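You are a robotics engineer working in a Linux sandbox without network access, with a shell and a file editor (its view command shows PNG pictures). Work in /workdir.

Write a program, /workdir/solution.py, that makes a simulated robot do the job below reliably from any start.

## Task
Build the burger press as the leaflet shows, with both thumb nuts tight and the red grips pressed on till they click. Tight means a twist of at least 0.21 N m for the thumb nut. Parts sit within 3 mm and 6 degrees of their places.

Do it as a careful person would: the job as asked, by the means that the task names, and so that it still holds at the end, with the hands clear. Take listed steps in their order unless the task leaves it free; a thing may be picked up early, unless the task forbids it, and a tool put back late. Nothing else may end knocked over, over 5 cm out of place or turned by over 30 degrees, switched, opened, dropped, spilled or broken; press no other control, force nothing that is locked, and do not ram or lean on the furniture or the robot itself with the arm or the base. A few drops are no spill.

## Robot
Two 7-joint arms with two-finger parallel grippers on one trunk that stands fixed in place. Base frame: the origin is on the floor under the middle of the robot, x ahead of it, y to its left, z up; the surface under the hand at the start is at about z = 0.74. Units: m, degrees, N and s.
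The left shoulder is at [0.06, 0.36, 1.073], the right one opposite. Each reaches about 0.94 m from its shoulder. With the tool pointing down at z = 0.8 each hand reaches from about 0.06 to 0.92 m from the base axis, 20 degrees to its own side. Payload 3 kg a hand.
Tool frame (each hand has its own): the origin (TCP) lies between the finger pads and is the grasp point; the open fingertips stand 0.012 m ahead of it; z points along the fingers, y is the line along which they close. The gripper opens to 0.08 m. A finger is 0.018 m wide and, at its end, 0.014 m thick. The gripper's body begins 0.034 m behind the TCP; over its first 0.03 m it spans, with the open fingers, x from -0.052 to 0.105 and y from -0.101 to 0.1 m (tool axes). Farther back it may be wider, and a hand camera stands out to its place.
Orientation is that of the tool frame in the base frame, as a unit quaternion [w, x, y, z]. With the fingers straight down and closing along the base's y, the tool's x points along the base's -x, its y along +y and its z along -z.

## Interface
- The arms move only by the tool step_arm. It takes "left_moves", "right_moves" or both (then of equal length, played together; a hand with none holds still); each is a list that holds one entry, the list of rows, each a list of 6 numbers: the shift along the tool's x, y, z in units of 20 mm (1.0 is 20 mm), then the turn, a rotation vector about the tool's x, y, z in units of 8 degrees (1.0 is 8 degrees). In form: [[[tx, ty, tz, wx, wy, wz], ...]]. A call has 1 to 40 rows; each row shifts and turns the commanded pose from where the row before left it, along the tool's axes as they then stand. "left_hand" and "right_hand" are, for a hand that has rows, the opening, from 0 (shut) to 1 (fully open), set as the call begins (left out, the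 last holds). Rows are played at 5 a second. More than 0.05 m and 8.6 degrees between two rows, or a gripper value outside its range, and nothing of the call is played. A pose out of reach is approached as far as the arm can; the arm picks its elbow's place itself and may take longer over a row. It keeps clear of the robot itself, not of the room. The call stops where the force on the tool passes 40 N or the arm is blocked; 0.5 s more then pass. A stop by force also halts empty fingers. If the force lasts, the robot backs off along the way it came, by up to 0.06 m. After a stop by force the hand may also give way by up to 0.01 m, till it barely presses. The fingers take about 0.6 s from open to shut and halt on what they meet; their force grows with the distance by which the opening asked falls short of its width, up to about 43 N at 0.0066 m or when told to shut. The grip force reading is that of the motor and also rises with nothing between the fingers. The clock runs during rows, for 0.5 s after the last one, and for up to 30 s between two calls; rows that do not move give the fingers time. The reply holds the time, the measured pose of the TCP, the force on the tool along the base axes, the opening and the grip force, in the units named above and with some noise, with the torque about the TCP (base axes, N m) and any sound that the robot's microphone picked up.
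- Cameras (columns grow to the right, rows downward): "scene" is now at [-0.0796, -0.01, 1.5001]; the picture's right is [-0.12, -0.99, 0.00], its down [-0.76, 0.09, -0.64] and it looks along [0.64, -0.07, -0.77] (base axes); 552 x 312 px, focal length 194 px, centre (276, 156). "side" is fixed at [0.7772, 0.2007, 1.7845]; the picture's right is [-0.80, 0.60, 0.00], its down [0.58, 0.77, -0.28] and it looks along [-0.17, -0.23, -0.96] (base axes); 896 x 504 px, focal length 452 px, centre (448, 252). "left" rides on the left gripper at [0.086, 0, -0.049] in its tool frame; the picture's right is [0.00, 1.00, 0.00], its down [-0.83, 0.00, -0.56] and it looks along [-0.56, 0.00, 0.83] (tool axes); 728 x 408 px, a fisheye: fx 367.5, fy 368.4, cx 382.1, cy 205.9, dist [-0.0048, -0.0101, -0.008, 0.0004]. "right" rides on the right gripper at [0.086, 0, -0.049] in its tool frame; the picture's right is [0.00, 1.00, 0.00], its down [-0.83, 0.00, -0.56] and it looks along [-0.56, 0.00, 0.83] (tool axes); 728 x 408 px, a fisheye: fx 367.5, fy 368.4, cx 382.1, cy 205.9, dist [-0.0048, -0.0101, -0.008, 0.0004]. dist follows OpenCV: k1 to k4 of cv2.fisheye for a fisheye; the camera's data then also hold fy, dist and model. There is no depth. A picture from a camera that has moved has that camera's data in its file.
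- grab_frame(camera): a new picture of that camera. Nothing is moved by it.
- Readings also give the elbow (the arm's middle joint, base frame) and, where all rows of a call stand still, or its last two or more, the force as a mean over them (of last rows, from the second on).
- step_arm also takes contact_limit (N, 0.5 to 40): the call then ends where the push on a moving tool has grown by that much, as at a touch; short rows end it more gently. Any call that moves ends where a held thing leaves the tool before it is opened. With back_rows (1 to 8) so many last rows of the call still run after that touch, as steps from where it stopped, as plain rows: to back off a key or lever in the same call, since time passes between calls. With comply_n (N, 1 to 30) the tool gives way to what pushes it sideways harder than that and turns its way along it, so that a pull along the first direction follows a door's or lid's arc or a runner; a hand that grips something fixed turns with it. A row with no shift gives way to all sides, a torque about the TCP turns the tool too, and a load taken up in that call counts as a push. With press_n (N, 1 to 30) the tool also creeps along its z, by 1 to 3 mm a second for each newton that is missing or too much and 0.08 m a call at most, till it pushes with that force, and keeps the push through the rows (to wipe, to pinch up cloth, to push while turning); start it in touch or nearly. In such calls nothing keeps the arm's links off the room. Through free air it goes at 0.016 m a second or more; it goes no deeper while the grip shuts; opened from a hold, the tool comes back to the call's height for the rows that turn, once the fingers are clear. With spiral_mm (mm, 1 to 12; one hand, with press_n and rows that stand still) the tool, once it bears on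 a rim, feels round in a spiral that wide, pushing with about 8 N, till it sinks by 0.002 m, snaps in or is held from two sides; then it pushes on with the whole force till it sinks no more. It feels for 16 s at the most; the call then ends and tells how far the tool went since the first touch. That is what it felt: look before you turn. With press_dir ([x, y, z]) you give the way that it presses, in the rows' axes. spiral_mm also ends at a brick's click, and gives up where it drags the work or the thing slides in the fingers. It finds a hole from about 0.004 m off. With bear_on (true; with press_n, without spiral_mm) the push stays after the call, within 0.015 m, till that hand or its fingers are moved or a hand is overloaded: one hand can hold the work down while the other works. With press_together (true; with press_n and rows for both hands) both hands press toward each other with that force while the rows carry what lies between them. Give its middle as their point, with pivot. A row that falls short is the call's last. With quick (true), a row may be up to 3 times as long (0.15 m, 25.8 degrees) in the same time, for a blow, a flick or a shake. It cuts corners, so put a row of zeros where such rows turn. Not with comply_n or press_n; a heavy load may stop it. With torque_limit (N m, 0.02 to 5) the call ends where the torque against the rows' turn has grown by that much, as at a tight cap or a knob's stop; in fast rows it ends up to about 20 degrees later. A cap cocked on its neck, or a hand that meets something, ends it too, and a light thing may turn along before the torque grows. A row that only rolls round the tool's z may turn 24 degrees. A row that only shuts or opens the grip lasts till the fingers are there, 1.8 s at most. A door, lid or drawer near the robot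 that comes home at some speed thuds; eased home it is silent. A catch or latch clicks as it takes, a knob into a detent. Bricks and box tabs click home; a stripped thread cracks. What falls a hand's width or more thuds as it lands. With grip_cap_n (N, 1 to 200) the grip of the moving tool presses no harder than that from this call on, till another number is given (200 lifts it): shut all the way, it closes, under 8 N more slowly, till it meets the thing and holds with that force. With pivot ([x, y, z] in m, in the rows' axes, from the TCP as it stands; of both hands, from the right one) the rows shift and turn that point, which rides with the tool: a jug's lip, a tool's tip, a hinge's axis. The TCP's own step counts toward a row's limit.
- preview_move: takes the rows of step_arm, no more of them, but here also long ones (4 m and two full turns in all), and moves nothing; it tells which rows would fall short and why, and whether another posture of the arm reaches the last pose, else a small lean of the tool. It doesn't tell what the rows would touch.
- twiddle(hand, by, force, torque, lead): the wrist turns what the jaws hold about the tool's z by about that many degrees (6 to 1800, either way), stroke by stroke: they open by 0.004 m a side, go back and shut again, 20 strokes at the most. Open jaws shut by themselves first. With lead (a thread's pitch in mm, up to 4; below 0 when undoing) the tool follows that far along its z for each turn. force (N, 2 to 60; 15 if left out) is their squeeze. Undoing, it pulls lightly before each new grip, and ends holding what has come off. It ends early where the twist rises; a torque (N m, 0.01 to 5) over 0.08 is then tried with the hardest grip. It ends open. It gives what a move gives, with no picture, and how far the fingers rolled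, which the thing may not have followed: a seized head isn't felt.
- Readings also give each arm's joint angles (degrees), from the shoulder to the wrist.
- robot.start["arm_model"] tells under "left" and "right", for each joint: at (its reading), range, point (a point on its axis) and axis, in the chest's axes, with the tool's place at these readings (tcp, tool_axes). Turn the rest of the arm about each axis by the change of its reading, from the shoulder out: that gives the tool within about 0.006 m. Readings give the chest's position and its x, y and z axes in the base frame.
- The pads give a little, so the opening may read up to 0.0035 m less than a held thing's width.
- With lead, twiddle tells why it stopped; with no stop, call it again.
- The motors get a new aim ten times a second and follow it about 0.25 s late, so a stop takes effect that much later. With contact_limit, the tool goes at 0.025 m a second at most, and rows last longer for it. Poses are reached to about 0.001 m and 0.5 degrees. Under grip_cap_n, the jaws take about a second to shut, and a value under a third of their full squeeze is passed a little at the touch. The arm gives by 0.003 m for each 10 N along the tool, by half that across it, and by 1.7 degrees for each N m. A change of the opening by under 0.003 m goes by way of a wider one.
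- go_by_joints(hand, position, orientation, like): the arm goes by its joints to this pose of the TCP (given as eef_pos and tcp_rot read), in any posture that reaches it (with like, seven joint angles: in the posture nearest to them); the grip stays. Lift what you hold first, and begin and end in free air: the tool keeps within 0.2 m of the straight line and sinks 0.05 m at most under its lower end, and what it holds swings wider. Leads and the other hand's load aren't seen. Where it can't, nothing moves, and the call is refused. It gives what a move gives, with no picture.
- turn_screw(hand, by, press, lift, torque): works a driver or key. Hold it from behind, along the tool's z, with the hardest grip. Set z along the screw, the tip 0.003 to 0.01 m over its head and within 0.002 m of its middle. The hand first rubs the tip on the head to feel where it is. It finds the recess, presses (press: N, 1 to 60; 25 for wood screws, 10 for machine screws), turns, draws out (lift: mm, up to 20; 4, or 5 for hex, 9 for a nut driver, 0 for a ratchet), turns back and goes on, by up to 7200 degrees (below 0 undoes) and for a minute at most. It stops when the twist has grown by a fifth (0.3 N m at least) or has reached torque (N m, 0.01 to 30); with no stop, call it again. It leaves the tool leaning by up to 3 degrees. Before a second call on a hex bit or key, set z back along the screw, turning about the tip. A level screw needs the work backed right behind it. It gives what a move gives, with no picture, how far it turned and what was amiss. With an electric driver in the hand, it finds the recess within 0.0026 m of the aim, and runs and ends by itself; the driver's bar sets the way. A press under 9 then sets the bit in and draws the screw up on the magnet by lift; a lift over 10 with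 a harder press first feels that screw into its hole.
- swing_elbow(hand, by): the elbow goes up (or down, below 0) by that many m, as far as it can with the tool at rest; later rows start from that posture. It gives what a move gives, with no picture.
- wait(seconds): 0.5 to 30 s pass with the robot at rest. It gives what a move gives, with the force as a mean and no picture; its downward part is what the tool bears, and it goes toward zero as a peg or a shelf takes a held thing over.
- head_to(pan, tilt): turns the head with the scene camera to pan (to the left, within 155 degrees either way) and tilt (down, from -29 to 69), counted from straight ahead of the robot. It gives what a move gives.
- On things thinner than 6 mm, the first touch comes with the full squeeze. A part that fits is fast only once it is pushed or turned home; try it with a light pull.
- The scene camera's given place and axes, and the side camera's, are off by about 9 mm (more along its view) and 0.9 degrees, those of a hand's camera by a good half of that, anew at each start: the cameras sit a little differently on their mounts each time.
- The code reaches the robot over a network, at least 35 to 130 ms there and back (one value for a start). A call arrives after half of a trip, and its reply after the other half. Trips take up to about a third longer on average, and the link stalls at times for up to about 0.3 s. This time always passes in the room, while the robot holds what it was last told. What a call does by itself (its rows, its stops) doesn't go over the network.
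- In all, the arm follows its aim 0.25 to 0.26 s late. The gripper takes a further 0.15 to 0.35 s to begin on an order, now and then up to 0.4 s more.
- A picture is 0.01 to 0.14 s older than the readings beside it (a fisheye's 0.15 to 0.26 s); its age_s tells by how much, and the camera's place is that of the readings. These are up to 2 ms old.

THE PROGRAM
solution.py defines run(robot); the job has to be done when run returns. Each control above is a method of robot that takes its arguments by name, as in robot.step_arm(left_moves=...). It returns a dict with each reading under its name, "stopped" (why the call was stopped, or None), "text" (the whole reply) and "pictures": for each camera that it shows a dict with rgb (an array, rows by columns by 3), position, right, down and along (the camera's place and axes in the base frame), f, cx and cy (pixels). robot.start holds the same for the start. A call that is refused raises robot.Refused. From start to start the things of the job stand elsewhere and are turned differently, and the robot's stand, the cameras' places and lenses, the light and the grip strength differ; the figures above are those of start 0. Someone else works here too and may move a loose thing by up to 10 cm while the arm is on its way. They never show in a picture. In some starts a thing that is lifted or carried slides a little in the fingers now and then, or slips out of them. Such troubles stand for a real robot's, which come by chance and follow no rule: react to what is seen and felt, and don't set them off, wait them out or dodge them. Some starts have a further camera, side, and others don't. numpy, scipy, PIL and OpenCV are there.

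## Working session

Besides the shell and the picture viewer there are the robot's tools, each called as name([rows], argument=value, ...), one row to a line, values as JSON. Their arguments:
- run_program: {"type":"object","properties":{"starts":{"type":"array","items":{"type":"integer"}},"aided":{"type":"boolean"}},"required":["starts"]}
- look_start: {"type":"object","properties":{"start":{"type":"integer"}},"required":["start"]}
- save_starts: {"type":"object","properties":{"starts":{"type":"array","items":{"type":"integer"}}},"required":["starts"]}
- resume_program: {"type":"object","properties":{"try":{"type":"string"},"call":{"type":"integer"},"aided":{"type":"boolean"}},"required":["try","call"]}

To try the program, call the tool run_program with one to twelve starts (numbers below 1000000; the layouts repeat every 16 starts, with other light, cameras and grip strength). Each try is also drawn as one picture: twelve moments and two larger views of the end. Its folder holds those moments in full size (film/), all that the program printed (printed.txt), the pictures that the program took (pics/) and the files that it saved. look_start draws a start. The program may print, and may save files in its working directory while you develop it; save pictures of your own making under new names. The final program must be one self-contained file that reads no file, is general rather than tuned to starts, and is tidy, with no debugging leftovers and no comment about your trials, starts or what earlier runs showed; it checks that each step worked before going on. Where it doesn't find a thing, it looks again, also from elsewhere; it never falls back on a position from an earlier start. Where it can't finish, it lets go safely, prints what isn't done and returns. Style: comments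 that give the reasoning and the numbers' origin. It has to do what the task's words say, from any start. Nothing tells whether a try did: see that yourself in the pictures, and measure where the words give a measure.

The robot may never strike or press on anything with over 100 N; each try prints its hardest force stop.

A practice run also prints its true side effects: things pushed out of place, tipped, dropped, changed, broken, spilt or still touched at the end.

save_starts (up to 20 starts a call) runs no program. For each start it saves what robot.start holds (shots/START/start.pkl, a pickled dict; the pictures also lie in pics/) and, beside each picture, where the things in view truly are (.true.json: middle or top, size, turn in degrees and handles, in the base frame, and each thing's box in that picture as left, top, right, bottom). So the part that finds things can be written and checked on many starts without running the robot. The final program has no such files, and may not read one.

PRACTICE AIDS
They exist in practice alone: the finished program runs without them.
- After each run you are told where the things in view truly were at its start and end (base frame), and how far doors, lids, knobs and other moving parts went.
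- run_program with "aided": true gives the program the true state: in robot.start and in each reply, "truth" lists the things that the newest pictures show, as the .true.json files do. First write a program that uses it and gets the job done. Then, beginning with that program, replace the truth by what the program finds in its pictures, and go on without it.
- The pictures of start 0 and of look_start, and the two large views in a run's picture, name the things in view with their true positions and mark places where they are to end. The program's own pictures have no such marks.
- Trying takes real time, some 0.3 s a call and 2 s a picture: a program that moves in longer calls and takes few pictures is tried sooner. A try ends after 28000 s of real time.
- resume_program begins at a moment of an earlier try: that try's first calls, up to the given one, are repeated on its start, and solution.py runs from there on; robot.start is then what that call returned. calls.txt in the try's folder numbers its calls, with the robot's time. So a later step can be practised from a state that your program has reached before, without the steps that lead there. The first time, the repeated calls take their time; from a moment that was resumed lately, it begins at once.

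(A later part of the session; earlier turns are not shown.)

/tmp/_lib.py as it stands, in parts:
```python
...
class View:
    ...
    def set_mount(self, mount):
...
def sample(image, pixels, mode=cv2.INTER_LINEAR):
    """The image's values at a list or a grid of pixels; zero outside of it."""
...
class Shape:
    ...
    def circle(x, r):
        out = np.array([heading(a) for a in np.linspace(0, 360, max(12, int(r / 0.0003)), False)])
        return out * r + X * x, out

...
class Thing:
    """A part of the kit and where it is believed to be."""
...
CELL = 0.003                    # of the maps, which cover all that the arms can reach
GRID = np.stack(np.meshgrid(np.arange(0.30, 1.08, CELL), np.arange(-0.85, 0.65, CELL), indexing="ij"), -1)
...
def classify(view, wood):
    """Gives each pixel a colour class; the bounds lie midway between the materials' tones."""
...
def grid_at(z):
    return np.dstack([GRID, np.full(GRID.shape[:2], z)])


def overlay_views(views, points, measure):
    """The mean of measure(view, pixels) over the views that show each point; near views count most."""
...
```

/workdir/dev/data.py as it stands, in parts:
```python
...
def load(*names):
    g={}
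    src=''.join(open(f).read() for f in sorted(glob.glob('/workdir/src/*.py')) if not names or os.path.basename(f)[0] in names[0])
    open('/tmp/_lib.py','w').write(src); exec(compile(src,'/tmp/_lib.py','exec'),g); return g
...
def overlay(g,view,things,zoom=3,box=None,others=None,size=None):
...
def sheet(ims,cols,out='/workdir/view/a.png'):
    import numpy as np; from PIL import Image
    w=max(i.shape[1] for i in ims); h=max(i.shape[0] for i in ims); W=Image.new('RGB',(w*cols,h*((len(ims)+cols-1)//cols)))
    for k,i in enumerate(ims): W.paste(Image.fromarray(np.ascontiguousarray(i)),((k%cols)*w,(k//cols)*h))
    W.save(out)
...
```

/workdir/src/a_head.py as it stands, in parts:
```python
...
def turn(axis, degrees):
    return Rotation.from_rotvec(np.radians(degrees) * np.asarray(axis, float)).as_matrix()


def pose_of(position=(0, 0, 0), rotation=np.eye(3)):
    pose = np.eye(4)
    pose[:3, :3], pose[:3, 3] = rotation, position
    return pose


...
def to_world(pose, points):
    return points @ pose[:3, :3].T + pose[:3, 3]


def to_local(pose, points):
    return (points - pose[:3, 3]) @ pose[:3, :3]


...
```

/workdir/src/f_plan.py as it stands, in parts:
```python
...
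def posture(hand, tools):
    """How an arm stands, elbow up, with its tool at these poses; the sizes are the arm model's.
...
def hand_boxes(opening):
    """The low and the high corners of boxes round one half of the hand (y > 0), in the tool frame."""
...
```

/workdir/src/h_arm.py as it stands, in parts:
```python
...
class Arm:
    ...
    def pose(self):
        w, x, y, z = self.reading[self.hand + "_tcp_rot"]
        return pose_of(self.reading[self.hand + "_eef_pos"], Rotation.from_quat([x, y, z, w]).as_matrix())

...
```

```bash
cd /workdir; cat src/c_shape.py
```

```text
# ---------------------------------------------------------------- the parts' shapes

class Shape:
    """A part as turned solids and a slab; the origin is the middle of its foot, z its axis.

    A solid is (x, profile), with the profile as (radius, height) from the bottom up.  A slab is
    (half length, profile), with half widths for radii.  A mark is a circle on a flat face, such
    as a hole's mouth: (x, radius, height, 1 on top or -1 underneath).  All are in millimetres.
    """

    def __init__(self, solids=(), slab=None, marks=()):
        edges, bands, drums, self.block = [], [], [], None
        for x, profile in solids:
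            x, profile = x / 1000, np.array(profile) / 1000
            normals = self.normals(profile)
            for (r, h), below, above in zip(profile, normals, normals[1:]):
                edges.append(self.edge(*self.circle(x, r), h, below, above, below @ above < 0.6))
            for start, step, normal in zip(profile, np.diff(profile, axis=0), normals[1:]):
                if step[1] > 0:
                    count = int(np.ceil(np.linalg.norm(step) / 0.002))
                    bands += [(x, *(start + step * (k + 0.5) / count), *normal) for k in range(count)]
                    drums.append((x, start[0] + min(step[0], 0), start[1], start[1] + step[1]))
        if slab is not None:
            length, profile = slab[0] / 1000, np.array(slab[1]) / 1000
            normals = self.normals(profile)
            self.block = np.r_[length, profile[-1]]
            for (width, h), below, above in zip(profile, normals, normals[1:]):
                outline = self.rectangle(length + width - profile[0, 0], width)
                edges.append(self.edge(*outline, h, below, above, True))
        for x, r, h, facing in marks:
            edges.append(self.edge(*self.circle(x / 1000, r / 1000), h / 1000, (0, facing), (0, facing), True))
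        self.edges = np.vstack(edges)       # rows: point, tangent, the two faces' normals, sharp
        self.bands = np.array(bands).reshape(-1, 5)
        self.drums = np.array(drums).reshape(-1, 4)
        self.corners = self.edges[:, :3]
        self.height = self.corners[:, 2].max()
        self.radius = np.hypot(self.corners[:, 0], self.corners[:, 1]).max()
        self.surface = np.vstack([self.corners[::2], *self.faces()])

    def faces(self):
        """Points about 6 mm apart on the sides and the tops."""
        for x, r, h, _, _ in self.bands[::3]:
            yield self.circle(x, r)[0][::3] + Z * h
        for x, r, _, high in self.drums:
            for inner in np.arange(0.003, r - 0.004, 0.006):
                yield self.circle(x, inner)[0][::3] + Z * high
        if self.block is not None:
            length, width, high = self.block
            yield np.array(list(itertools.product(np.arange(0.004 - length, length, 0.006),
                                                  np.arange(0.004 - width, width, 0.006), [high])))

    @staticmethod
    def normals(profile):
        return np.vstack([[0, -1], unit(np.diff(profile, axis=0)[:, ::-1] * [1, -1]), [0, 1]])

    @staticmethod
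    def circle(x, r):
        out = np.array([heading(a) for a in np.linspace(0, 360, max(12, int(r / 0.0003)), False)])
        return out * r + X * x, out

    @staticmethod
    def rectangle(length, width):
        sides = [(out * far + np.cross(Z, out) * t, out)
                 for out, far, half in ((X, length, width), (-X, length, width), (Y, width, length), (-Y, width, length))
                 for t in np.linspace(0.002 - half, half - 0.002, int(half / 0.0015))]
        return np.array(sides).transpose(1, 0, 2)

    @staticmethod
    def edge(points, out, h, below, above, sharp):
        return np.column_stack([points + Z * h, np.cross(Z, out), out * below[0] + Z * below[1],
                                out * above[0] + Z * above[1], np.full(len(out), sharp)])

    def contour(self, eye):
        """The edges facing an eye: points, tangents, and outward directions (zero if inside)."""
        e = self.edges
        first, second = (((eye - e[:, :3]) * e[:, k:k + 3]).sum(1) > 0 for k in (6, 9))
        outline = first != second
        keep = outline | (first & (e[:, 12] > 0))
        found = [np.column_stack([e[:, :6], (e[:, 6:9] + e[:, 9:12]) * outline[:, None]])[keep]]
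        # A turned face's outline runs where its normal is square to the line of sight.
        x, r, h, nr, nz = self.bands.T
        cos = (r + nz / nr * (h - eye[2])) / (np.hypot(eye[0] - x, eye[1]) + 1e-9)
        for side in (1, -1):
            a = np.arctan2(eye[1], eye[0] - x) + side * np.arccos(np.clip(cos, -1, 1))
            c, s = np.cos(a), np.sin(a)
            found.append(np.column_stack([x + r * c, r * s, h, -nz * c, -nz * s, nr,
                                          nr * c, nr * s, nz])[abs(cos) < 1])
        found = np.vstack(found)
        return found[:, :3], found[:, 3:6], found[:, 6:]

    def hides(self, points, eye, grow=-0.0003):
        """Which points lie behind this shape; shrunk a little, it doesn't hide its own edges."""
        ray = eye - points
        ray = np.where(abs(ray) < 1e-9, 1e-9, ray)
        x, r, low, high = self.drums.T
        px, py, pz = points[:, :1] - x, points[:, 1:2], points[:, 2:]
        a, b = (ray[:, :2] ** 2).sum(1)[:, None], px * ray[:, :1] + py * ray[:, 1:2]
        root = np.sqrt(np.maximum(b * b - a * (px * px + py * py - (r + grow) ** 2), 0))
        t0, t1 = (low - grow - pz) / ray[:, 2:], (high + grow - pz) / ray[:, 2:]
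        enter = np.maximum(np.maximum((-b - root) / a, np.minimum(t0, t1)), 0)
        hidden = (enter < np.minimum(np.minimum((root - b) / a, np.maximum(t0, t1)), 1)).any(1)
        if self.block is not None:
            t0 = (self.block * [-1, -1, 0] - grow - points) / ray
            t1 = (self.block + grow - points) / ray
            enter = np.maximum(np.minimum(t0, t1).max(1), 0)
            hidden |= enter < np.minimum(np.maximum(t0, t1).min(1), 1)
        return hidden


# Sizes measured on close pictures and between the fingers.
PEGS, POSTS = (-78, 0, 78), (-125, 125)
PEG, POST = [(6.2, 19), (6.2, 21.5), (4.5, 23.3)], [(3.9, 19), (3.9, 129.3), (2.8, 131)]
SHAPES = {
    "base": Shape([(x, PEG) for x in PEGS] + [(x, POST) for x in POSTS],
                  slab=(145, [(50, 1), (50, 17), (48.2, 19)])),
    "peg": Shape([(0, PEG)]),
    "post": Shape([(0, POST)]),
    "disc": Shape([(0, [(26, 0), (26, 10.3)])]),
    "ring": Shape([(0, [(29.5, 0), (29.5, 40)])], marks=[(0, 27, 40, 1), (0, 27, 0, -1)]),
    "plunger": Shape([(0, [(26.3, 0), (26.3, 12.5), (5.9, 12.5), (5.9, 89), (4, 93)])]),
    "tube": Shape([(0, [(10, 0), (10, 70)])], marks=[(0, 4.5, 70, 1), (0, 4.5, 0, -1)]),
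    "bar": Shape(slab=(145, [(15, 0), (15, 12)]),
                 marks=[(x, 6.5 if x in PEGS else 4.3, h, facing)
                        for x in PEGS + POSTS for h, facing in ((12, 1), (0, -1))]),
    "nut": Shape([(0, [(9, 0), (9, 6), (15.6, 6), (15.6, 18)])], marks=[(0, 4, 18, 1), (0, 4, 0, -1)]),
    "grip": Shape([(0, [(12.5, 0), (12.5, 10), (15.3, 10.5), (17.3, 15), (18, 20), (17.6, 24.3),
                        (15.4, 28), (11, 30.7), (5, 32)])]),
}


class Thing:
    """A part of the kit and where it is believed to be."""

    def __init__(self, kind, pose):
        self.kind, self.shape, self.pose = kind, SHAPES[kind], pose

    @property
    def axis(self):
        return self.pose[:3, 2]

    @property
    def middle(self):
        return self.pose[:3, 3] + self.axis * self.shape.height / 2

    def hides(self, points, eye, **how):
        return self.shape.hides(to_local(self.pose, points), to_local(self.pose, eye), **how)


# ---------------------------------------------------------------- fitting shapes to pictures

def visible_contour(group, view, others):
    """Rows of point, tangent and outward direction along the group's edges in a view."""
    found = []
    for thing in group:
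        points, tangents, outward = thing.shape.contour(to_local(thing.pose, view.eye))
        rotation = thing.pose[:3, :3].T
        found.append(np.hstack([to_world(thing.pose, points), tangents @ rotation, outward @ rotation]))
    found = np.vstack(found)
    # Points closer together than about three pixels would only repeat each other.
    found = found[::max(1, int(np.linalg.norm(group[0].middle - view.eye) / 0.16))]
    found = found[view.sees(view.project(found[:, :3]))]
    for thing in group:
        found = found[~thing.hides(found[:, :3], view.eye)]
    for thing in others:
        if len(found) and thing not in group:
            found = found[~thing.hides(found[:, :3], view.eye, grow=0.0005)]
    return found


def project_across(view, points, directions):
    """The points' pixels, and how far these move for a metre along the directions."""
    pixels = view.project(np.stack([points, points + 1e-4 * directions]))
    return pixels[0], (pixels[1] - pixels[0]) * 1e4


def find_edges(view, points, tangents, reach):
    """Looks across each contour point, within about reach metres, for an edge in the picture.

    Gives the direction of the search in space, how far off the edge is along it, the edge's
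    strength (0 to 1), and the pixels per metre there.
    """
    across = unit(np.cross(tangents, points - view.eye))
    pixels, step = project_across(view, points, across)
    along = unit(project_across(view, points, tangents)[1])
    normal = along[:, ::-1] * [1, -1]
    scale = (step * normal).sum(1)
    normal, scale = normal * np.sign(scale)[:, None], abs(scale) + 1e-6
    window = np.maximum(reach * scale, 1.2)[:, None]
    half = int(min(2 * np.median(window), 30)) + 2
    t = np.arange(-half, half + 1.0)
    line = pixels[:, None] + normal[:, None] * t[:, None]
    colour = sum(sample(view.rgb, line + k * along[:, None]).astype(np.float32) for k in (-1.3, 0, 1.3)) / 3
    # Contrast relative to the brightness, so that edges in shadow count like those in the light.
    slope = np.linalg.norm(colour[:, 2:] - colour[:, :-2], axis=2)
    contrast = (slope / (colour[:, 1:-1].mean(2) + 50))[:, 1:-1]
    before, here, after = slope[:, :-2], slope[:, 1:-1], slope[:, 2:]
    peak = (here > before) & (here >= after) & view.sees(line[:, 2:-2])
    offset = t[2:-2] + 0.5 * (after - before) / np.maximum(2 * here - before - after, 1e-6) * peak
    strength = peak * contrast ** 2 / (contrast ** 2 + 0.13 ** 2)
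    best = np.arange(len(points)), (strength * np.exp(-0.5 * (offset / window) ** 2)).argmax(1)
    return across, offset[best] / scale, strength[best], scale


def edge_equations(view, contour, reach, pivot):
    """Weighted equations for the shift, and the turn about the pivot, that brings edges home."""
    points = contour[:, :3]
    across, offset, strength, scale = find_edges(view, points, contour[:, 3:6], reach)
    doubt = np.maximum(reach, 0.9 / scale)
    weight = np.sqrt(strength) / (1 + (offset / doubt) ** 2) / (0.7 * doubt + 0.0004)
    return np.hstack([across, np.cross(points - pivot, across)]) * weight[:, None], offset * weight


def motion(change, pivot):
    """The transform for a solution of these equations."""
    return moved(turned(np.eye(4), Rotation.from_rotvec(change[3:]).as_matrix(), pivot), change[:3])


# How far a pose may be wrong along (m) and about (degrees) each axis.  This settles what the
# views leave open, such as the depth in a single picture.
FREE = (0.02, 0.02, 0.02, 30, 30, 30)
SLIDING = (0.02, 0.02, 1e-5, 0.01, 0.01, 10)


def fit(group, views, others=(), reaches=(0.004, 0.002, 0.001, 0.0005), slack=FREE, axes=np.eye(3)):
    """Moves a rigid group of things until their edges lie on those in the views."""
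    firmness = 1 / np.r_[slack[:3], np.radians(slack[3:])]
    root = linalg.block_diag(axes, axes) * firmness
    prior = root @ root.T
    total = np.zeros(6)
    for reach in reaches:
        contours = [(v, c) for v in views for c in [visible_contour(group, v, others)] if len(c) > 5]
        for _ in range(3):
            pivot = group[0].middle
            matrix, vector = prior, -prior @ total
            for view, contour in contours:
                rows, offsets = edge_equations(view, contour, reach, pivot)
                matrix, vector = matrix + rows.T @ rows, vector + rows.T @ offsets
            change = np.linalg.solve(matrix, vector)
            total += change
            step = motion(change, pivot)
            for thing in group:
                thing.pose = step @ thing.pose
            for _, contour in contours:
                contour[:, :3] = to_world(step, contour[:, :3])
            if np.linalg.norm(change[:3]) + 0.03 * np.linalg.norm(change[3:]) < 0.1 * reach:
                break


def agreement(group, views, others=()):
    """The share of the group's visible edges that the views confirm; 0 if hardly any are in view."""
    scores = [np.zeros(8)]
    for view in views:
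        contour = visible_contour(group, view, others)
        if len(contour) > 5:
            _, offset, strength, scale = find_edges(view, contour[:, :3], contour[:, 3:6], 0.0005)
            scores.append(strength * np.exp(-0.5 * (offset / np.maximum(0.0006, 1 / scale)) ** 2))
    return float(np.concatenate(scores).mean())


def refine_mounts(things, views, mounts):
    """Improves the mounts and the things' poses together, on the things' edges in all views."""
    count = 12 + 6 * len(things)
    for reach in (0.0015, 0.001, 0.0007, 0.0005, 0.0005, 0.0005):
        # Damping holds back what no picture shows, such as a round part's spin.
        matrix, vector = np.diag(np.tile([1e4] * 3 + [30.0] * 3, count // 6)), np.zeros(count)
        for view, (n, thing) in itertools.product(views, enumerate(things)):
            contour = visible_contour([thing], view, neighbours(thing, things))
            if len(contour) > 5:
                rows, offsets = edge_equations(view, contour, reach, thing.middle)
                about_eye = rows[:, 3:] + np.cross(thing.middle - view.eye, rows[:, :3])
                rows = np.hstack([-rows[:, :3] @ view.pose[:3, :3], -about_eye @ view.pose[:3, :3], rows])
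                index = np.r_[np.arange(6) + 6 * HANDS.index(view.hand), np.arange(6) + 12 + 6 * n]
                matrix[np.ix_(index, index)] += rows.T @ rows
                vector[index] += rows.T @ offsets
        changes = np.linalg.solve(matrix, vector).reshape(-1, 6)
        for hand, change in zip(HANDS, changes):
            mounts[hand] = mounts[hand] + change
        for view in views:
            view.set_mount(mounts[view.hand])
        for thing, change in zip(things, changes[2:]):
            thing.pose = motion(change, thing.middle) @ thing.pose


def neighbours(thing, things):
    """The things near enough to hide some of this one."""
    return [t for t in things if t is not thing
            and np.linalg.norm(t.middle - thing.middle) < t.shape.radius + thing.shape.radius + 0.06]
```

```bash
cd /workdir; ls runs/012_start33 | grep -v -E 'pkl$'; ls runs/012_start33/film | tail -8; grep -E 'STOCK|TROUBLE' runs/012_start39/log.txt | cut -c1-250; tail -12 runs/012_start39/log.txt | cut -c1-250; cat dev/data.py
```

```text
calls.txt
film
film.png
log.txt
pics
printed.txt
solution.py
04_126s.png
05_164s.png
06_227s.png
07_288s.png
08_356s.png
09_441s.png
10_544s.png
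11_669s.png
STOCK v14 missing {'tube': 1} 13s ba64,-12 ba82,-12 di70,8 di79,9 di49,-4 gr56,-48 gr64,-45 gr74,-49 pl58,-35 pl88,-32/17 pl69,-35 tu87,-25 nu76,2 nu84,-47 ri61,24 ri71,21 ri81,25
STOCK v28 missing {'tube': 1} 4s ba64,-12 ba82,-12 di70,8 di79,9 di49,-4 gr56,-48 gr64,-45 gr74,-49 pl58,-35 pl88,-32/17 pl69,-35 tu87,-25 nu76,2 nu84,-47 ri61,24 ri71,21 ri81,25
STOCK v42 missing {'tube': 1} 5s ba64,-12 ba82,-12 di70,8 di79,9 di49,-4 gr56,-48 gr64,-45 gr74,-49 pl58,-35 pl88,-32/17 pl69,-35 tu87,-25 nu76,2 nu84,-47 ri61,24 ri71,21 ri81,25
STOCK v56 missing {'tube': 1} 5s ba64,-12 ba82,-12 di70,8 di79,9 di49,-4 gr56,-48 gr64,-45 gr74,-49 pl58,-35 pl88,-32/17 pl69,-35 tu87,-25 nu76,2 nu84,-47 ri61,24 ri71,21 ri81,25
TROUBLE the plunger won't go into its place
STOCK v109 missing {'tube': 1} 3s ba64,-12 ba82,-12 gr56,-48 gr64,-45 gr74,-49 tu87,-25 nu76,2 nu84,-47 pl48,18
STOCK v123 missing {'tube': 1} 3s ba64,-12 ba82,-12 gr56,-48 gr64,-45 gr74,-49 tu87,-25 nu76,2 nu84,-47 pl48,18
STOCK v137 missing {} 4s ba64,-12 ba82,-12 gr56,-48 gr64,-45 gr74,-49 tu87,-25 nu76,2 nu84,-47 pl48,18 tu52,-20
TROUBLE the plunger won't go into its place
STOCK v158 missing {} 1s ba64,-12 ba82,-12 gr56,-48 gr64,-45 gr74,-49 tu87,-25 nu76,2 nu84,-47 tu52,-20 pl48,18
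TROUBLE the plunger slipped out of the fingers
 #489 792.5 l 12 {'left_hand': 0.4} [0.4797, 0.1794, 0.9121] F [-0.7, 0.9, -0.2] w 0.0318 j [146, -1, 34, -66] 
 #490 794.6 l 8 {'contact_limit': 6} [0.4802, 0.1797, 0.8706] F [-0.3, -0.1, 0.0] w 0.0318 j [146, -5, 28, -64] 
    miss [-0.2, 0.1, -2.4] [0.1, -0.2, 0.1]
  LOOSE v159 plunger moved [0.3, 0.1, -0.0] cred 0.62 ERR [0.7, -0.3, -0.5] tilt 0.0/0
 #493 798.5 l 10 {'contact_limit': 6} [0.4808, 0.18, 0.8228] F [-0.1, 0.1, -0.9] w 0.0318 j [145, -14, 21, -58] 
    miss [0.1, 0.3, -0.2] [0.1, -0.2, 0.0]
  LOOSE v160 plunger moved [0.1, 0.1, -0.0] cred 0.61 ERR [0.8, -0.3, -0.5] tilt 0.0/0
 #496 801.2 l 2 {'left_hand': 0.0} [0.4807, 0.1801, 0.8228] F [-0.5, -0.5, 0.2] w 0.0117 j [145, -14, 21, -58] 
 #497 803.9 l 11  [0.4796, 0.1788, 0.9584] F [-0.9, 1.2, 0.8] w 0.0 j [144, 4, 42, -70] stopped in row 11 (left hand): the held thing left the tool; the commanded pose is now the measured one
TROUBLE the plunger slipped out of the fingers
  MOUNT v160 plunger False [-157.1, 220.1, 96.6] agr 0.00 ERR [24.6, -1.5, 135.0] tilt 0.1/0
END
import pickle,glob,json,os,sys,time
def load(*names):
    g={}
    src=''.join(open(f).read() for f in sorted(glob.glob('/workdir/src/*.py')) if not names or os.path.basename(f)[0] in names[0])
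    open('/tmp/_lib.py','w').write(src); exec(compile(src,'/tmp/_lib.py','exec'),g); return g
def folder(s): return glob.glob(f'/workdir/runs/0[01][09]_start{s}')[0]
def survey(g,s,cal=True):
    import numpy as np
    f=folder(s); V=[]
    m=pickle.load(open(f+'/mount2.pkl','rb')) if cal and os.path.exists(f+'/mount.pkl') else {h:np.zeros(6) for h in('left','right')}
    for i in range(7):
        for h in('left','right'):
            p=pickle.load(open(f'{f}/s{i}_{h}.pkl','rb')); V.append(g['View'](p,p['reading'],h,m[h]))
    return V,json.load(open(f+'/truth.json'))
KIND={'press base':'base','mould disc':'disc','mould ring':'ring','plunger':'plunger','bridge bar':'bar','spacer tube':'tube','palm grip':'grip'}
def from_truth(g,t):
    k=KIND[t['name']]; import numpy as np
    R=g['turn']([0,0,1],t['yaw']); return g['Thing'](k,g['pose_of'](np.array(t['centre'])-R[:,2]*g['SHAPES'][k].height/2,R))
def overlay(g,view,things,zoom=3,box=None,others=None,size=None):
    import cv2,numpy as np
    if box is None:
        u=view.project(np.vstack([g['to_world'](t.pose,t.shape.corners) for t in things])); c=(u.min(0)+u.max(0))/2; r=(u.max(0)-u.min(0)).max()/2*1.25+3; box=(c[0]-r,c[1]-r,2*r,2*r)
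    if size: zoom=size/box[2]
    W,H=int(round(box[2]*zoom)),int(round(box[3]*zoom))
    im=cv2.warpAffine(view.rgb,np.array([[zoom,0,-box[0]*zoom],[0,zoom,-box[1]*zoom]]),(W,H),flags=cv2.INTER_CUBIC)
    for t in things:
        c=g['visible_contour']([t],view,others or things)
        for p in (view.project(c[:,:3])-box[:2])*zoom: cv2.circle(im,(int(p[0]*16),int(p[1]*16)),14,(255,0,255) if t.kind!='grip' else (0,255,0),-1,cv2.LINE_AA,4)
    return im[::-1,::-1]
def sheet(ims,cols,out='/workdir/view/a.png'):
    import numpy as np; from PIL import Image
    w=max(i.shape[1] for i in ims); h=max(i.shape[0] for i in ims); W=Image.new('RGB',(w*cols,h*((len(ims)+cols-1)//cols)))
    for k,i in enumerate(ims): W.paste(Image.fromarray(np.ascontiguousarray(i)),((k%cols)*w,(k//cols)*h))
    W.save(out)
def old(g,f,h):
    import numpy as np
    M={'left':[.99,1.46,-1.28,-.39,.11,-.28],'right':[2.26,-2.94,1.81,.34,-.05,.58]}[h]; m=np.r_[np.array(M[:3])/1e3,np.radians(M[3:])]
    p=pickle.load(open('/workdir/runs/'+f+'.pkl','rb')); R=np.c_[p['right'],p['down'],p['along']]@g['CAMERA_ON_TOOL'][:3,:3].T
    return lambda w: g['View'](p,{h+'_eef_pos':p['position']-R@[.086,0,-.049],h+'_grip_width':w},h,m)
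```

View /workdir/runs/012_start33/film/11_669s.png

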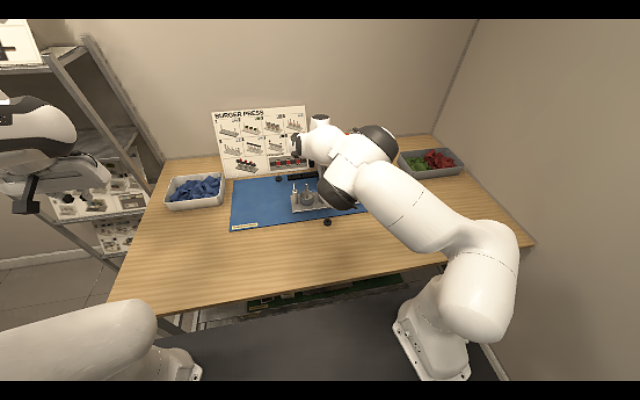

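```bash
cd /workdir; cat src/d_table.py; cat src/b_view.py | sed -n 1,60p
```

```text
# ---------------------------------------------------------------- colours, mat and clutter

TABLE_Z, MAT_Z = 0.74, 0.75     # the table as the task gives it; the mat on it is 10 mm thick
OTHER, WOOD, MAT, GREEN, RED, PALE, DIM, DARK = range(8)
CELL = 0.003                    # of the maps, which cover all that the arms can reach
GRID = np.stack(np.meshgrid(np.arange(0.30, 1.08, CELL), np.arange(-0.85, 0.65, CELL), indexing="ij"), -1)


def tones(rgb):
    """Redness, blueness and brightness as logarithms, so that a colour cast only shifts them."""
    c = np.log(rgb.astype(np.float32) + 6)
    return np.stack([c[..., 0] - c[..., 1], c[..., 2] - c[..., 1], c.mean(-1)], -1)


def wood_tone(views):
    """The table's tone in one camera's views: the reference for all other colours."""
    seen = []
    for view in views:
        pixels = view.project(grid_at(TABLE_Z)[10:200:5, 80:420:5])
        seen.append(tones(sample(view.rgb, pixels)[view.sees(pixels)]))
    seen = np.vstack(seen)
    return np.median(seen[(seen[:, 0] > 0.03) & (seen[:, 0] < 0.35) & (seen[:, 1] < -0.15)], axis=0)


def classify(view, wood):
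    """Gives each pixel a colour class; the bounds lie midway between the materials' tones."""
    red, blue, light = np.moveaxis(tones(view.rgb) - wood, -1, 0)
    grey = (abs(red + 0.55 * blue) < 0.1) & (blue > 0.09) & (blue < 0.39)
    tests = {WOOD: (abs(red - 0.015) < 0.065) & (abs(blue + 0.02) < 0.09),
             MAT: (abs(red + 0.4) < 0.11) & (abs(blue - 0.52) < 0.11),
             GREEN: (red < -0.14) & (blue < -0.1),
             RED: (red > 0.22) & (blue > -0.02),
             PALE: grey & (light > -0.3),
             DIM: grey & (light > -0.75),
             DARK: grey}
    view.classes = np.select(list(tests.values()), list(tests), OTHER).astype(np.uint8)


def grid_at(z):
    return np.dstack([GRID, np.full(GRID.shape[:2], z)])


def overlay_views(views, points, measure):
    """The mean of measure(view, pixels) over the views that show each point; near views count most."""
    total, weights = 0, 1e-3
    for view in views:
        pixels = view.project(points)
        weight = (view.sees(pixels) * (0.3 / np.linalg.norm(points - view.eye, axis=-1)) ** 3)[..., None]
        total, weights = total + weight * measure(view, pixels), weights + weight
    return (total / (weights + 0.02)).astype(np.float32)


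def class_shares(views, points):
    """For each point and colour class, the share of the views in which it has that colour."""
    return overlay_views(views, points, lambda view, pixels:
                         sample(view.classes, pixels, cv2.INTER_NEAREST)[..., None] == np.arange(8))


def footprints(things):
    """The cells of the map that these things cover."""
    covered = np.zeros(GRID.shape[:2], np.uint8)
    for thing in things:
        cells = np.round((to_world(thing.pose, thing.shape.corners)[:, :2] - GRID[0, 0]) / CELL)
        cv2.fillConvexPoly(covered, cv2.convexHull(cells[:, ::-1].astype(np.int32)), 1)
    return covered > 0


def round_kernel(radius):
    size = 2 * int(round(radius / CELL)) + 1
    return cv2.getStructuringElement(cv2.MORPH_ELLIPSE, (size, size))


class Table:
    """The mat's outline, and the bins, leaflet and walls that the hands have to keep off."""

    def __init__(self, views, spots):
        self.spots = spots
        blue = (class_shares(views, grid_at(MAT_Z))[..., MAT] > 0.5).astype(np.uint8)
        labels, _ = ndimage.label(cv2.morphologyEx(blue, cv2.MORPH_OPEN, round_kernel(0.006)))
        sizes = np.bincount(labels.ravel())[1:]
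        points = GRID[np.isin(labels, 1 + np.flatnonzero(sizes > 0.15 * sizes.max()))]
        middle, size, angle = cv2.minAreaRect(points.astype(np.float32))
        self.mat, self.mat_half = pose_of([*middle, 0], turn(Z, angle)), np.array(size) / 2
        self.clutter, self.depth = np.zeros((0, 3)), np.zeros(GRID.shape[:2])

    def off_mat(self, points):
        """How far points lie outside the mat's edge; negative on the mat."""
        return (abs(to_local(self.mat, points)[..., :2]) - self.mat_half).max(-1)

    def level(self, points, margin=0):
        return np.where(self.off_mat(points) < margin, MAT_Z, TABLE_Z)

    def rest(self, kind, middle, rotation):
        """A thing turned this way, with its middle over that point, let down until it touches."""
        shape = SHAPES[kind]
        pose = pose_of(middle - rotation[:, 2] * shape.height / 2, rotation)
        corners = to_world(pose, shape.corners)
        return Thing(kind, moved(pose, Z * (self.level(corners) - corners[:, 2]).max()))

    def map_clutter(self, views, things):
        """Clutter stands wherever no view shows the bare table and no part of the kit is."""
        ground = grid_at(TABLE_Z + 0.005)
        bare = sum((sample(view.classes, pixels, cv2.INTER_NEAREST) == WOOD) & view.sees(pixels)
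                   for view in views for pixels in [view.project(ground)]) > 0
        covered = (~bare & (self.off_mat(ground) > CELL)).astype(np.uint8)
        covered[footprints(things)] = 0
        self.depth = ndimage.distance_transform_edt(
            cv2.morphologyEx(covered, cv2.MORPH_OPEN, round_kernel(0.021))) * CELL
        stands = (self.depth > 0) & (GRID[..., 0] > 0.42)       # nearer than that, the table just ends
        leaflet, under = self.leaflet(views, ground)
        # The rest is taken for bins: their rims are 0.065 m high, and cloths are heaped in them.
        top = np.dstack([GRID, TABLE_Z + np.clip(0.05 + self.depth, 0.065, 0.13)])
        border = top[stands & ~under & (self.depth < 1.2 * CELL)][::2]
        inside = top[::4, ::4][(stands & ~under & (self.depth < 0.2))[::4, ::4]]
        self.clutter = np.vstack([leaflet, inside] + [border - Z * drop for drop in np.arange(0, 0.06, 0.012)])

    def leaflet(self, views, ground):
        """Points on the leaflet, which leans back on its stand, and the cells that it covers."""
        spots = self.spots[(self.off_mat(self.spots) > 0.01) & (abs(self.spots[:, 2] - 0.88) < 0.13)]
        corners = spots[np.random.default_rng(0).integers(len(spots), size=(3, 1500))]
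        normals = unit(np.cross(corners[1] - corners[0], corners[2] - corners[0]))
        on_plane = (abs(normals @ spots.T - dot(normals, corners[0])) < 0.003) & (abs(abs(normals[:, 2:]) - 0.5) < 0.25)
        spots = spots[on_plane[on_plane.sum(1).argmax()]]
        if len(spots) < 25:
            return np.zeros((0, 3)), np.zeros(GRID.shape[:2], bool)
        middle = np.median(spots, 0)
        normal = np.linalg.svd(spots - spots.mean(0), full_matrices=False)[2][2]
        along = unit(np.cross(Z, normal * np.sign(normal[2])))
        back, up = np.cross(Z, along), np.cross(normal * np.sign(normal[2]), along)
        foot = spots.mean(0) + up * (TABLE_Z - spots[:, 2].mean()) / up[2]
        # It ends where the table's colour shows along its lower edge.
        steps = np.arange(-0.45, 0.45, CELL)
        runs = ndimage.label(class_shares(views, foot + 0.008 * up + np.outer(steps, along))[:, WOOD] < 0.3)[0]
        steps = steps[runs == runs[abs(steps - (middle - foot) @ along).argmin()]]
        first, last = steps[0], steps[-1]
        sheet = [foot + a * along + b * up for a in np.linspace(first, last, 60) for b in np.arange(0, 0.33, 0.006)]
        beside = abs((ground - foot) @ along - (first + last) / 2) - (last - first) / 2
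        return np.array(sheet), (beside < 0.009) & ((ground - foot) @ back > -0.01)


# ---------------------------------------------------------------- pictures

# A hand camera's pose in its tool frame, from the robot's description: it leans in by 34.2 degrees.
CAMERA_ON_TOOL = pose_of([0.086, 0, -0.049], turn(Y, -34.2) @ turn(Z, 90))


class View:
    """A picture from a hand's fisheye camera, with the pose that it was taken from."""

    def __init__(self, picture, reading, hand, mount):
        self.hand = hand
        self.rgb = cv2.GaussianBlur(np.asarray(picture["rgb"], np.uint8), (0, 0), 0.7)
        self.focal = np.array([picture["f"], picture["fy"]])
        self.centre = np.array([picture["cx"], picture["cy"]])
        self.dist = picture["dist"]
        u, _, vt = np.linalg.svd(np.column_stack([picture[k] for k in ("right", "down", "along")]))
        # The tool's position is exact in the readings; its axes come with more digits in the picture.
        self.tool = pose_of(reading[hand + "_eef_pos"], u @ vt @ CAMERA_ON_TOOL[:3, :3].T)
        self.opening = reading[hand + "_grip_width"]
        self.set_mount(mount)

    def corrected(self, mount):
        """The camera's pose, given its mount's error (shift and rotation vector, camera axes)."""
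        return self.tool @ CAMERA_ON_TOOL @ pose_of(mount[:3], Rotation.from_rotvec(mount[3:]).as_matrix())

    def set_mount(self, mount):
        self.pose = self.corrected(mount)
        self.eye = self.pose[:3, 3]
        # Usable pixels: inside the lens's image circle, and not on the hand's own fingers.
        self.usable = np.zeros(self.rgb.shape[:2], np.uint8)
        cv2.circle(self.usable, tuple(int(c) for c in self.centre), int(0.96 * self.focal[0]), 1, -1)
        self.usable[:3] = self.usable[-3:] = self.usable[:, :3] = self.usable[:, -3:] = 0
        for side in (1, -1):
            finger = [(x, side * (self.opening / 2 + y), z) for x in (-0.011, 0.0095)
                      for z, thick in ((0.0097, 0.018), (-0.008, 0.021), (-0.034, 0.04))
                      for y in (-0.0005, thick)]
            self.hide(to_world(self.tool, np.array(finger)))

    def hide(self, points, margin=3):
        """Marks the pixels that a convex thing with these corner points covers as unusable."""
        hull = cv2.convexHull(np.round(self.project(points)).astype(np.int32))
        cv2.fillConvexPoly(self.usable, hull, 0)
        cv2.polylines(self.usable, [hull], True, 0, margin)

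    def distortion(self, theta):
        k, t = self.dist, theta * theta
        return 1 + t * (k[0] + t * (k[1] + t * (k[2] + t * k[3])))

    def project(self, points):
        p = to_local(self.pose, points)
        r = np.hypot(p[..., 0], p[..., 1]) + 1e-9
        theta = np.arctan2(r, p[..., 2])
        scale = theta * self.distortion(np.minimum(theta, 1.4)) / r
        return self.centre + self.focal * scale[..., None] * p[..., :2]

    def rays(self, pixels):
        """Unit directions of these pixels, in the camera's axes."""
        p = (pixels - self.centre) / self.focal
        r = np.hypot(p[..., 0], p[..., 1]) + 1e-9
        theta = r
```

```bash
cd /workdir; cat >> dev/data.py <<'EOF'
def view(g,run,n):
    """(view, state, truth) of a logged look"""
    import cv2
    d,st,tr=pickle.load(open(glob.glob(f'/workdir/runs/{run}')[0]+f'/v{n:03d}.pkl','rb'))
    v=g['View'].__new__(g['View']); d=dict(d); v.rgb=cv2.imdecode(d.pop('png'),1); v.__dict__.update(d)
    import numpy as np
    m=st['arms'][v.hand][0] if st else np.zeros(6); v.set_mount(m)
    if st and st['arms'][v.hand][1] is not None: g['classify'](v,st['arms'][v.hand][1])
    return v,st,tr
def bench(g,run,call=None,st=None):
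    fs=sorted(glob.glob(f'/workdir/runs/{run}/state*.pkl')); f=fs[-1] if call is None else [x for x in fs if int(x[-8:-4])<=call][-1]
    s0,tb=pickle.load(open(f,'rb')); st=st or s0; t=g['Table'].__new__(g['Table']); t.__dict__=tb; b=g['Bench'](t); T=g['Thing']
    seats={(x.kind,x.along):x for step in g['STEPS'] for x in step}
    b.base=T('base',st['base']); b.built={seats[k[:2]]:T(k[0],p) for k,p in st['built'].items()}; b.loose=[T(*x) for x in st['loose']]
    return b
EOF
cat > dev/u1.py <<'EOF'
import sys; sys.path.insert(0,'/workdir/dev')
from data import *
g=load(); globals().update({k:v for k,v in g.items() if k[0]!='_'})
np.set_printoptions(suppress=True,precision=4)
v,st,tr=view(g,'012_start33',95); b=bench(g,'012_start33',st=st)
tool=v.tool.copy(); tool[:3,3]=[0.7678,-0.1833,0.7714]; print(tool)
low,high=hand_boxes(0.05)
for name,pts in [(t.kind,to_world(t.pose,t.shape.surface)) for t in b.things]+[('clutter',b.table.clutter)]:
    l=to_local(tool,pts); l[:,1]=abs(l[:,1]); o=np.sqrt((np.maximum(np.maximum(low-l[:,None],l[:,None]-high),0)**2).sum(-1))
    if o.min()<0.03: i,j=np.unravel_index(o.argmin(),o.shape); print(name,round(o.min(),4),'box',j,pts[i],l[i])
print(posture('right',tool))
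from PIL import Image; Image.fromarray(v.rgb[::-1,::-1]).save('view/a.png')
EOF
python3 dev/u1.py
```

```text
[[ 0.0157 -0.9999  0.0009  0.7678]
 [-0.9999 -0.0157 -0.0014 -0.1833]
 [ 0.0014 -0.0009 -1.      0.7714]
 [ 0.      0.      0.      1.    ]]
bar 0.0094 box 0 [ 0.7834 -0.1863  0.762 ] [0.0032 0.0156 0.0094]
clutter 0.0129 box 3 [ 0.882 -0.202  0.805] [ 0.0205  0.1139 -0.0335]
(array([ 0.6823, -0.2045,  0.9784]), array([-0.2437,  0.9698, -0.0016]), np.float64(0.10983481489522773), np.float64(46.23667856312431), np.float64(-31.79053859981343))
```

View /workdir/view/a.png

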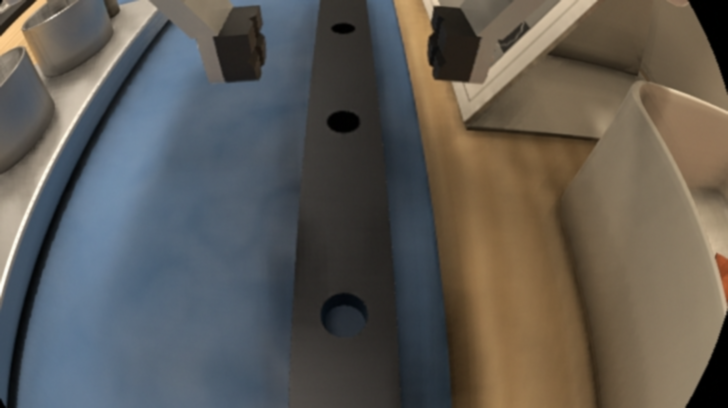

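```bash
cd /workdir; cat > dev/u2.py <<'EOF'
import sys; sys.path.insert(0,'/workdir/dev')
from data import *
g=load(); globals().update({k:v for k,v in g.items() if k[0]!='_'})
run=sys.argv[1]
_,st,_=view(g,run,16); b=bench(g,run,0+int(sys.argv[2]))
V=[view(g,run,n)[0] for n in range(1,15)]
for v in V: v.set_mount(st['arms'][v.hand][0]); classify(v,st['arms'][v.hand][1])
ims=[]
for z in (0.745,0.805):
    im=overlay_views(V,grid_at(z),lambda v,p:sample(v.rgb,p).astype(np.float32)).clip(0,255).astype(np.uint8)
    im=cv2.resize(im,None,fx=2,fy=2); c=b.table.clutter
    for p in c[abs(c[:,2]-z)<0.004]:
        u=(p[:2]-GRID[0,0])/CELL*2; cv2.circle(im,(int(u[1]),int(u[0])),1,(255,0,255),-1)
    ims.append(im[::-1,::-1][:330])
sheet(ims,1)
EOF
python3 dev/u2.py 012_start33 22
```

```text
(no output)
```

View /workdir/view/a.png

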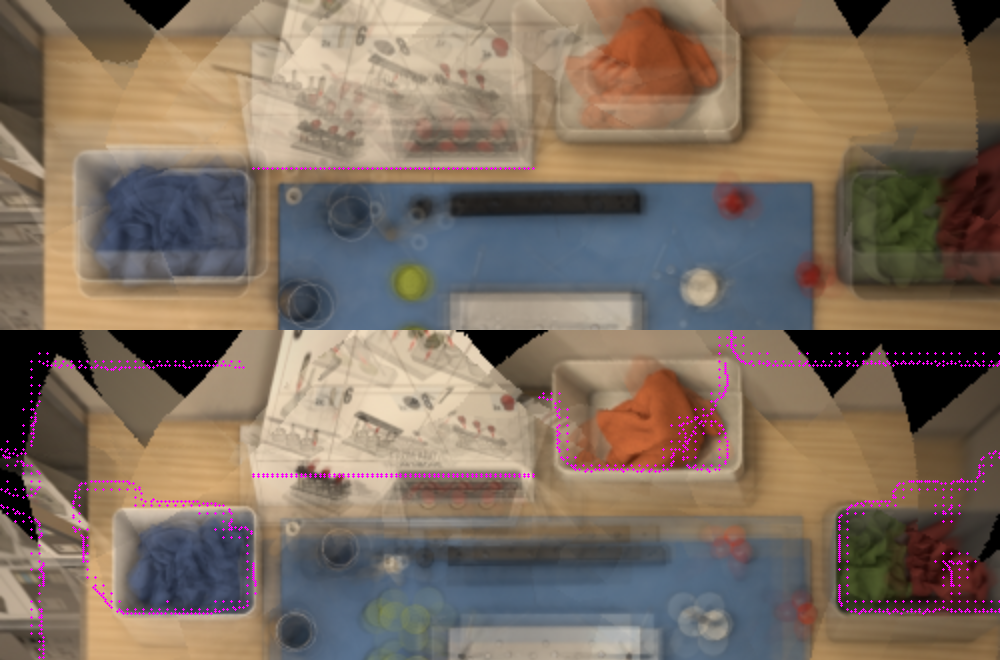

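```bash
cd /workdir; cat > dev/u3.py <<'EOF'
import sys; sys.path.insert(0,'/workdir/dev')
from data import *
g=load(); globals().update({k:v for k,v in g.items() if k[0]!='_'})
ims=[]
for run,n in (('012_start39',88),('012_start33',89),('012_start33',94),('012_start33',22)):
    v,st,tr=view(g,run,n); b=bench(g,run,st=st)
    t=[x for x in tr if x['name']=='press base'][0]
    base=Thing('base',pose_of(np.r_[t['centre'][:2],0.75],turn(Z,np.degrees(np.arctan2(*b.base.pose[1::-1,0])))))
    ims.append(overlay(g,v,[base],zoom=1,box=(0,0,728,408),others=list(b.built.values())))
sheet(ims,2)
EOF
python3 dev/u3.py
```

```text
Traceback (most recent call last):
  File "/workdir/dev/u3.py", line 9, in <module>
    ims.append(overlay(g,v,[base],zoom=1,box=(0,0,728,408),others=list(b.built.values())))
               ~~~~~~~^^^^^^^^^^^^^^^^^^^^^^^^^^^^^^^^^^^^^^^^^^^^^^^^^^^^^^^^^^^^^^^^^^^
  File "/workdir/dev/data.py", line 25, in overlay
    im=cv2.warpAffine(view.rgb,np.array([[zoom,0,-box[0]*zoom],[0,zoom,-box[1]*zoom]]),(W,H),flags=cv2.INTER_CUBIC)
cv2.error: OpenCV(4.12.0) /io/opencv/modules/imgproc/src/imgwarp.cpp:2729: error: (-215:Assertion failed) (M0.type() == CV_32F || M0.type() == CV_64F) && M0.rows == 2 && M0.cols == 3 in function 'warpAffine'
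```

View /workdir/view/a.png

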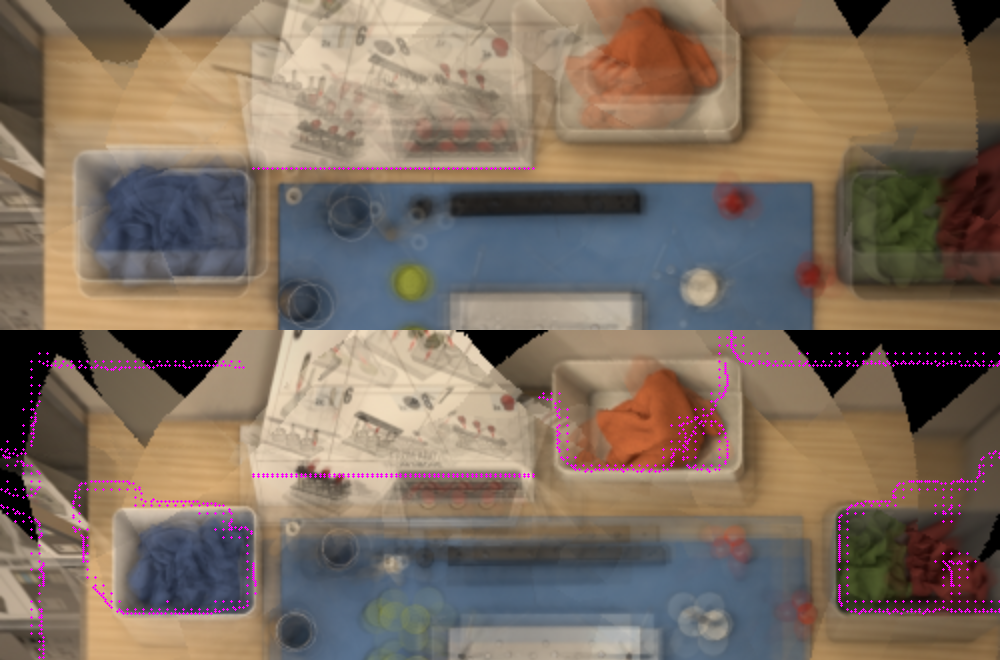

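```bash
cd /workdir; sed -i 's/np.array(\[\[zoom,0,-box\[0\]\*zoom\],\[0,zoom,-box\[1\]\*zoom\]\])/np.array([[zoom,0,-box[0]*zoom],[0,zoom,-box[1]*zoom]],float)/' dev/data.py; python3 dev/u3.py && echo ok
```

```text
ok
```

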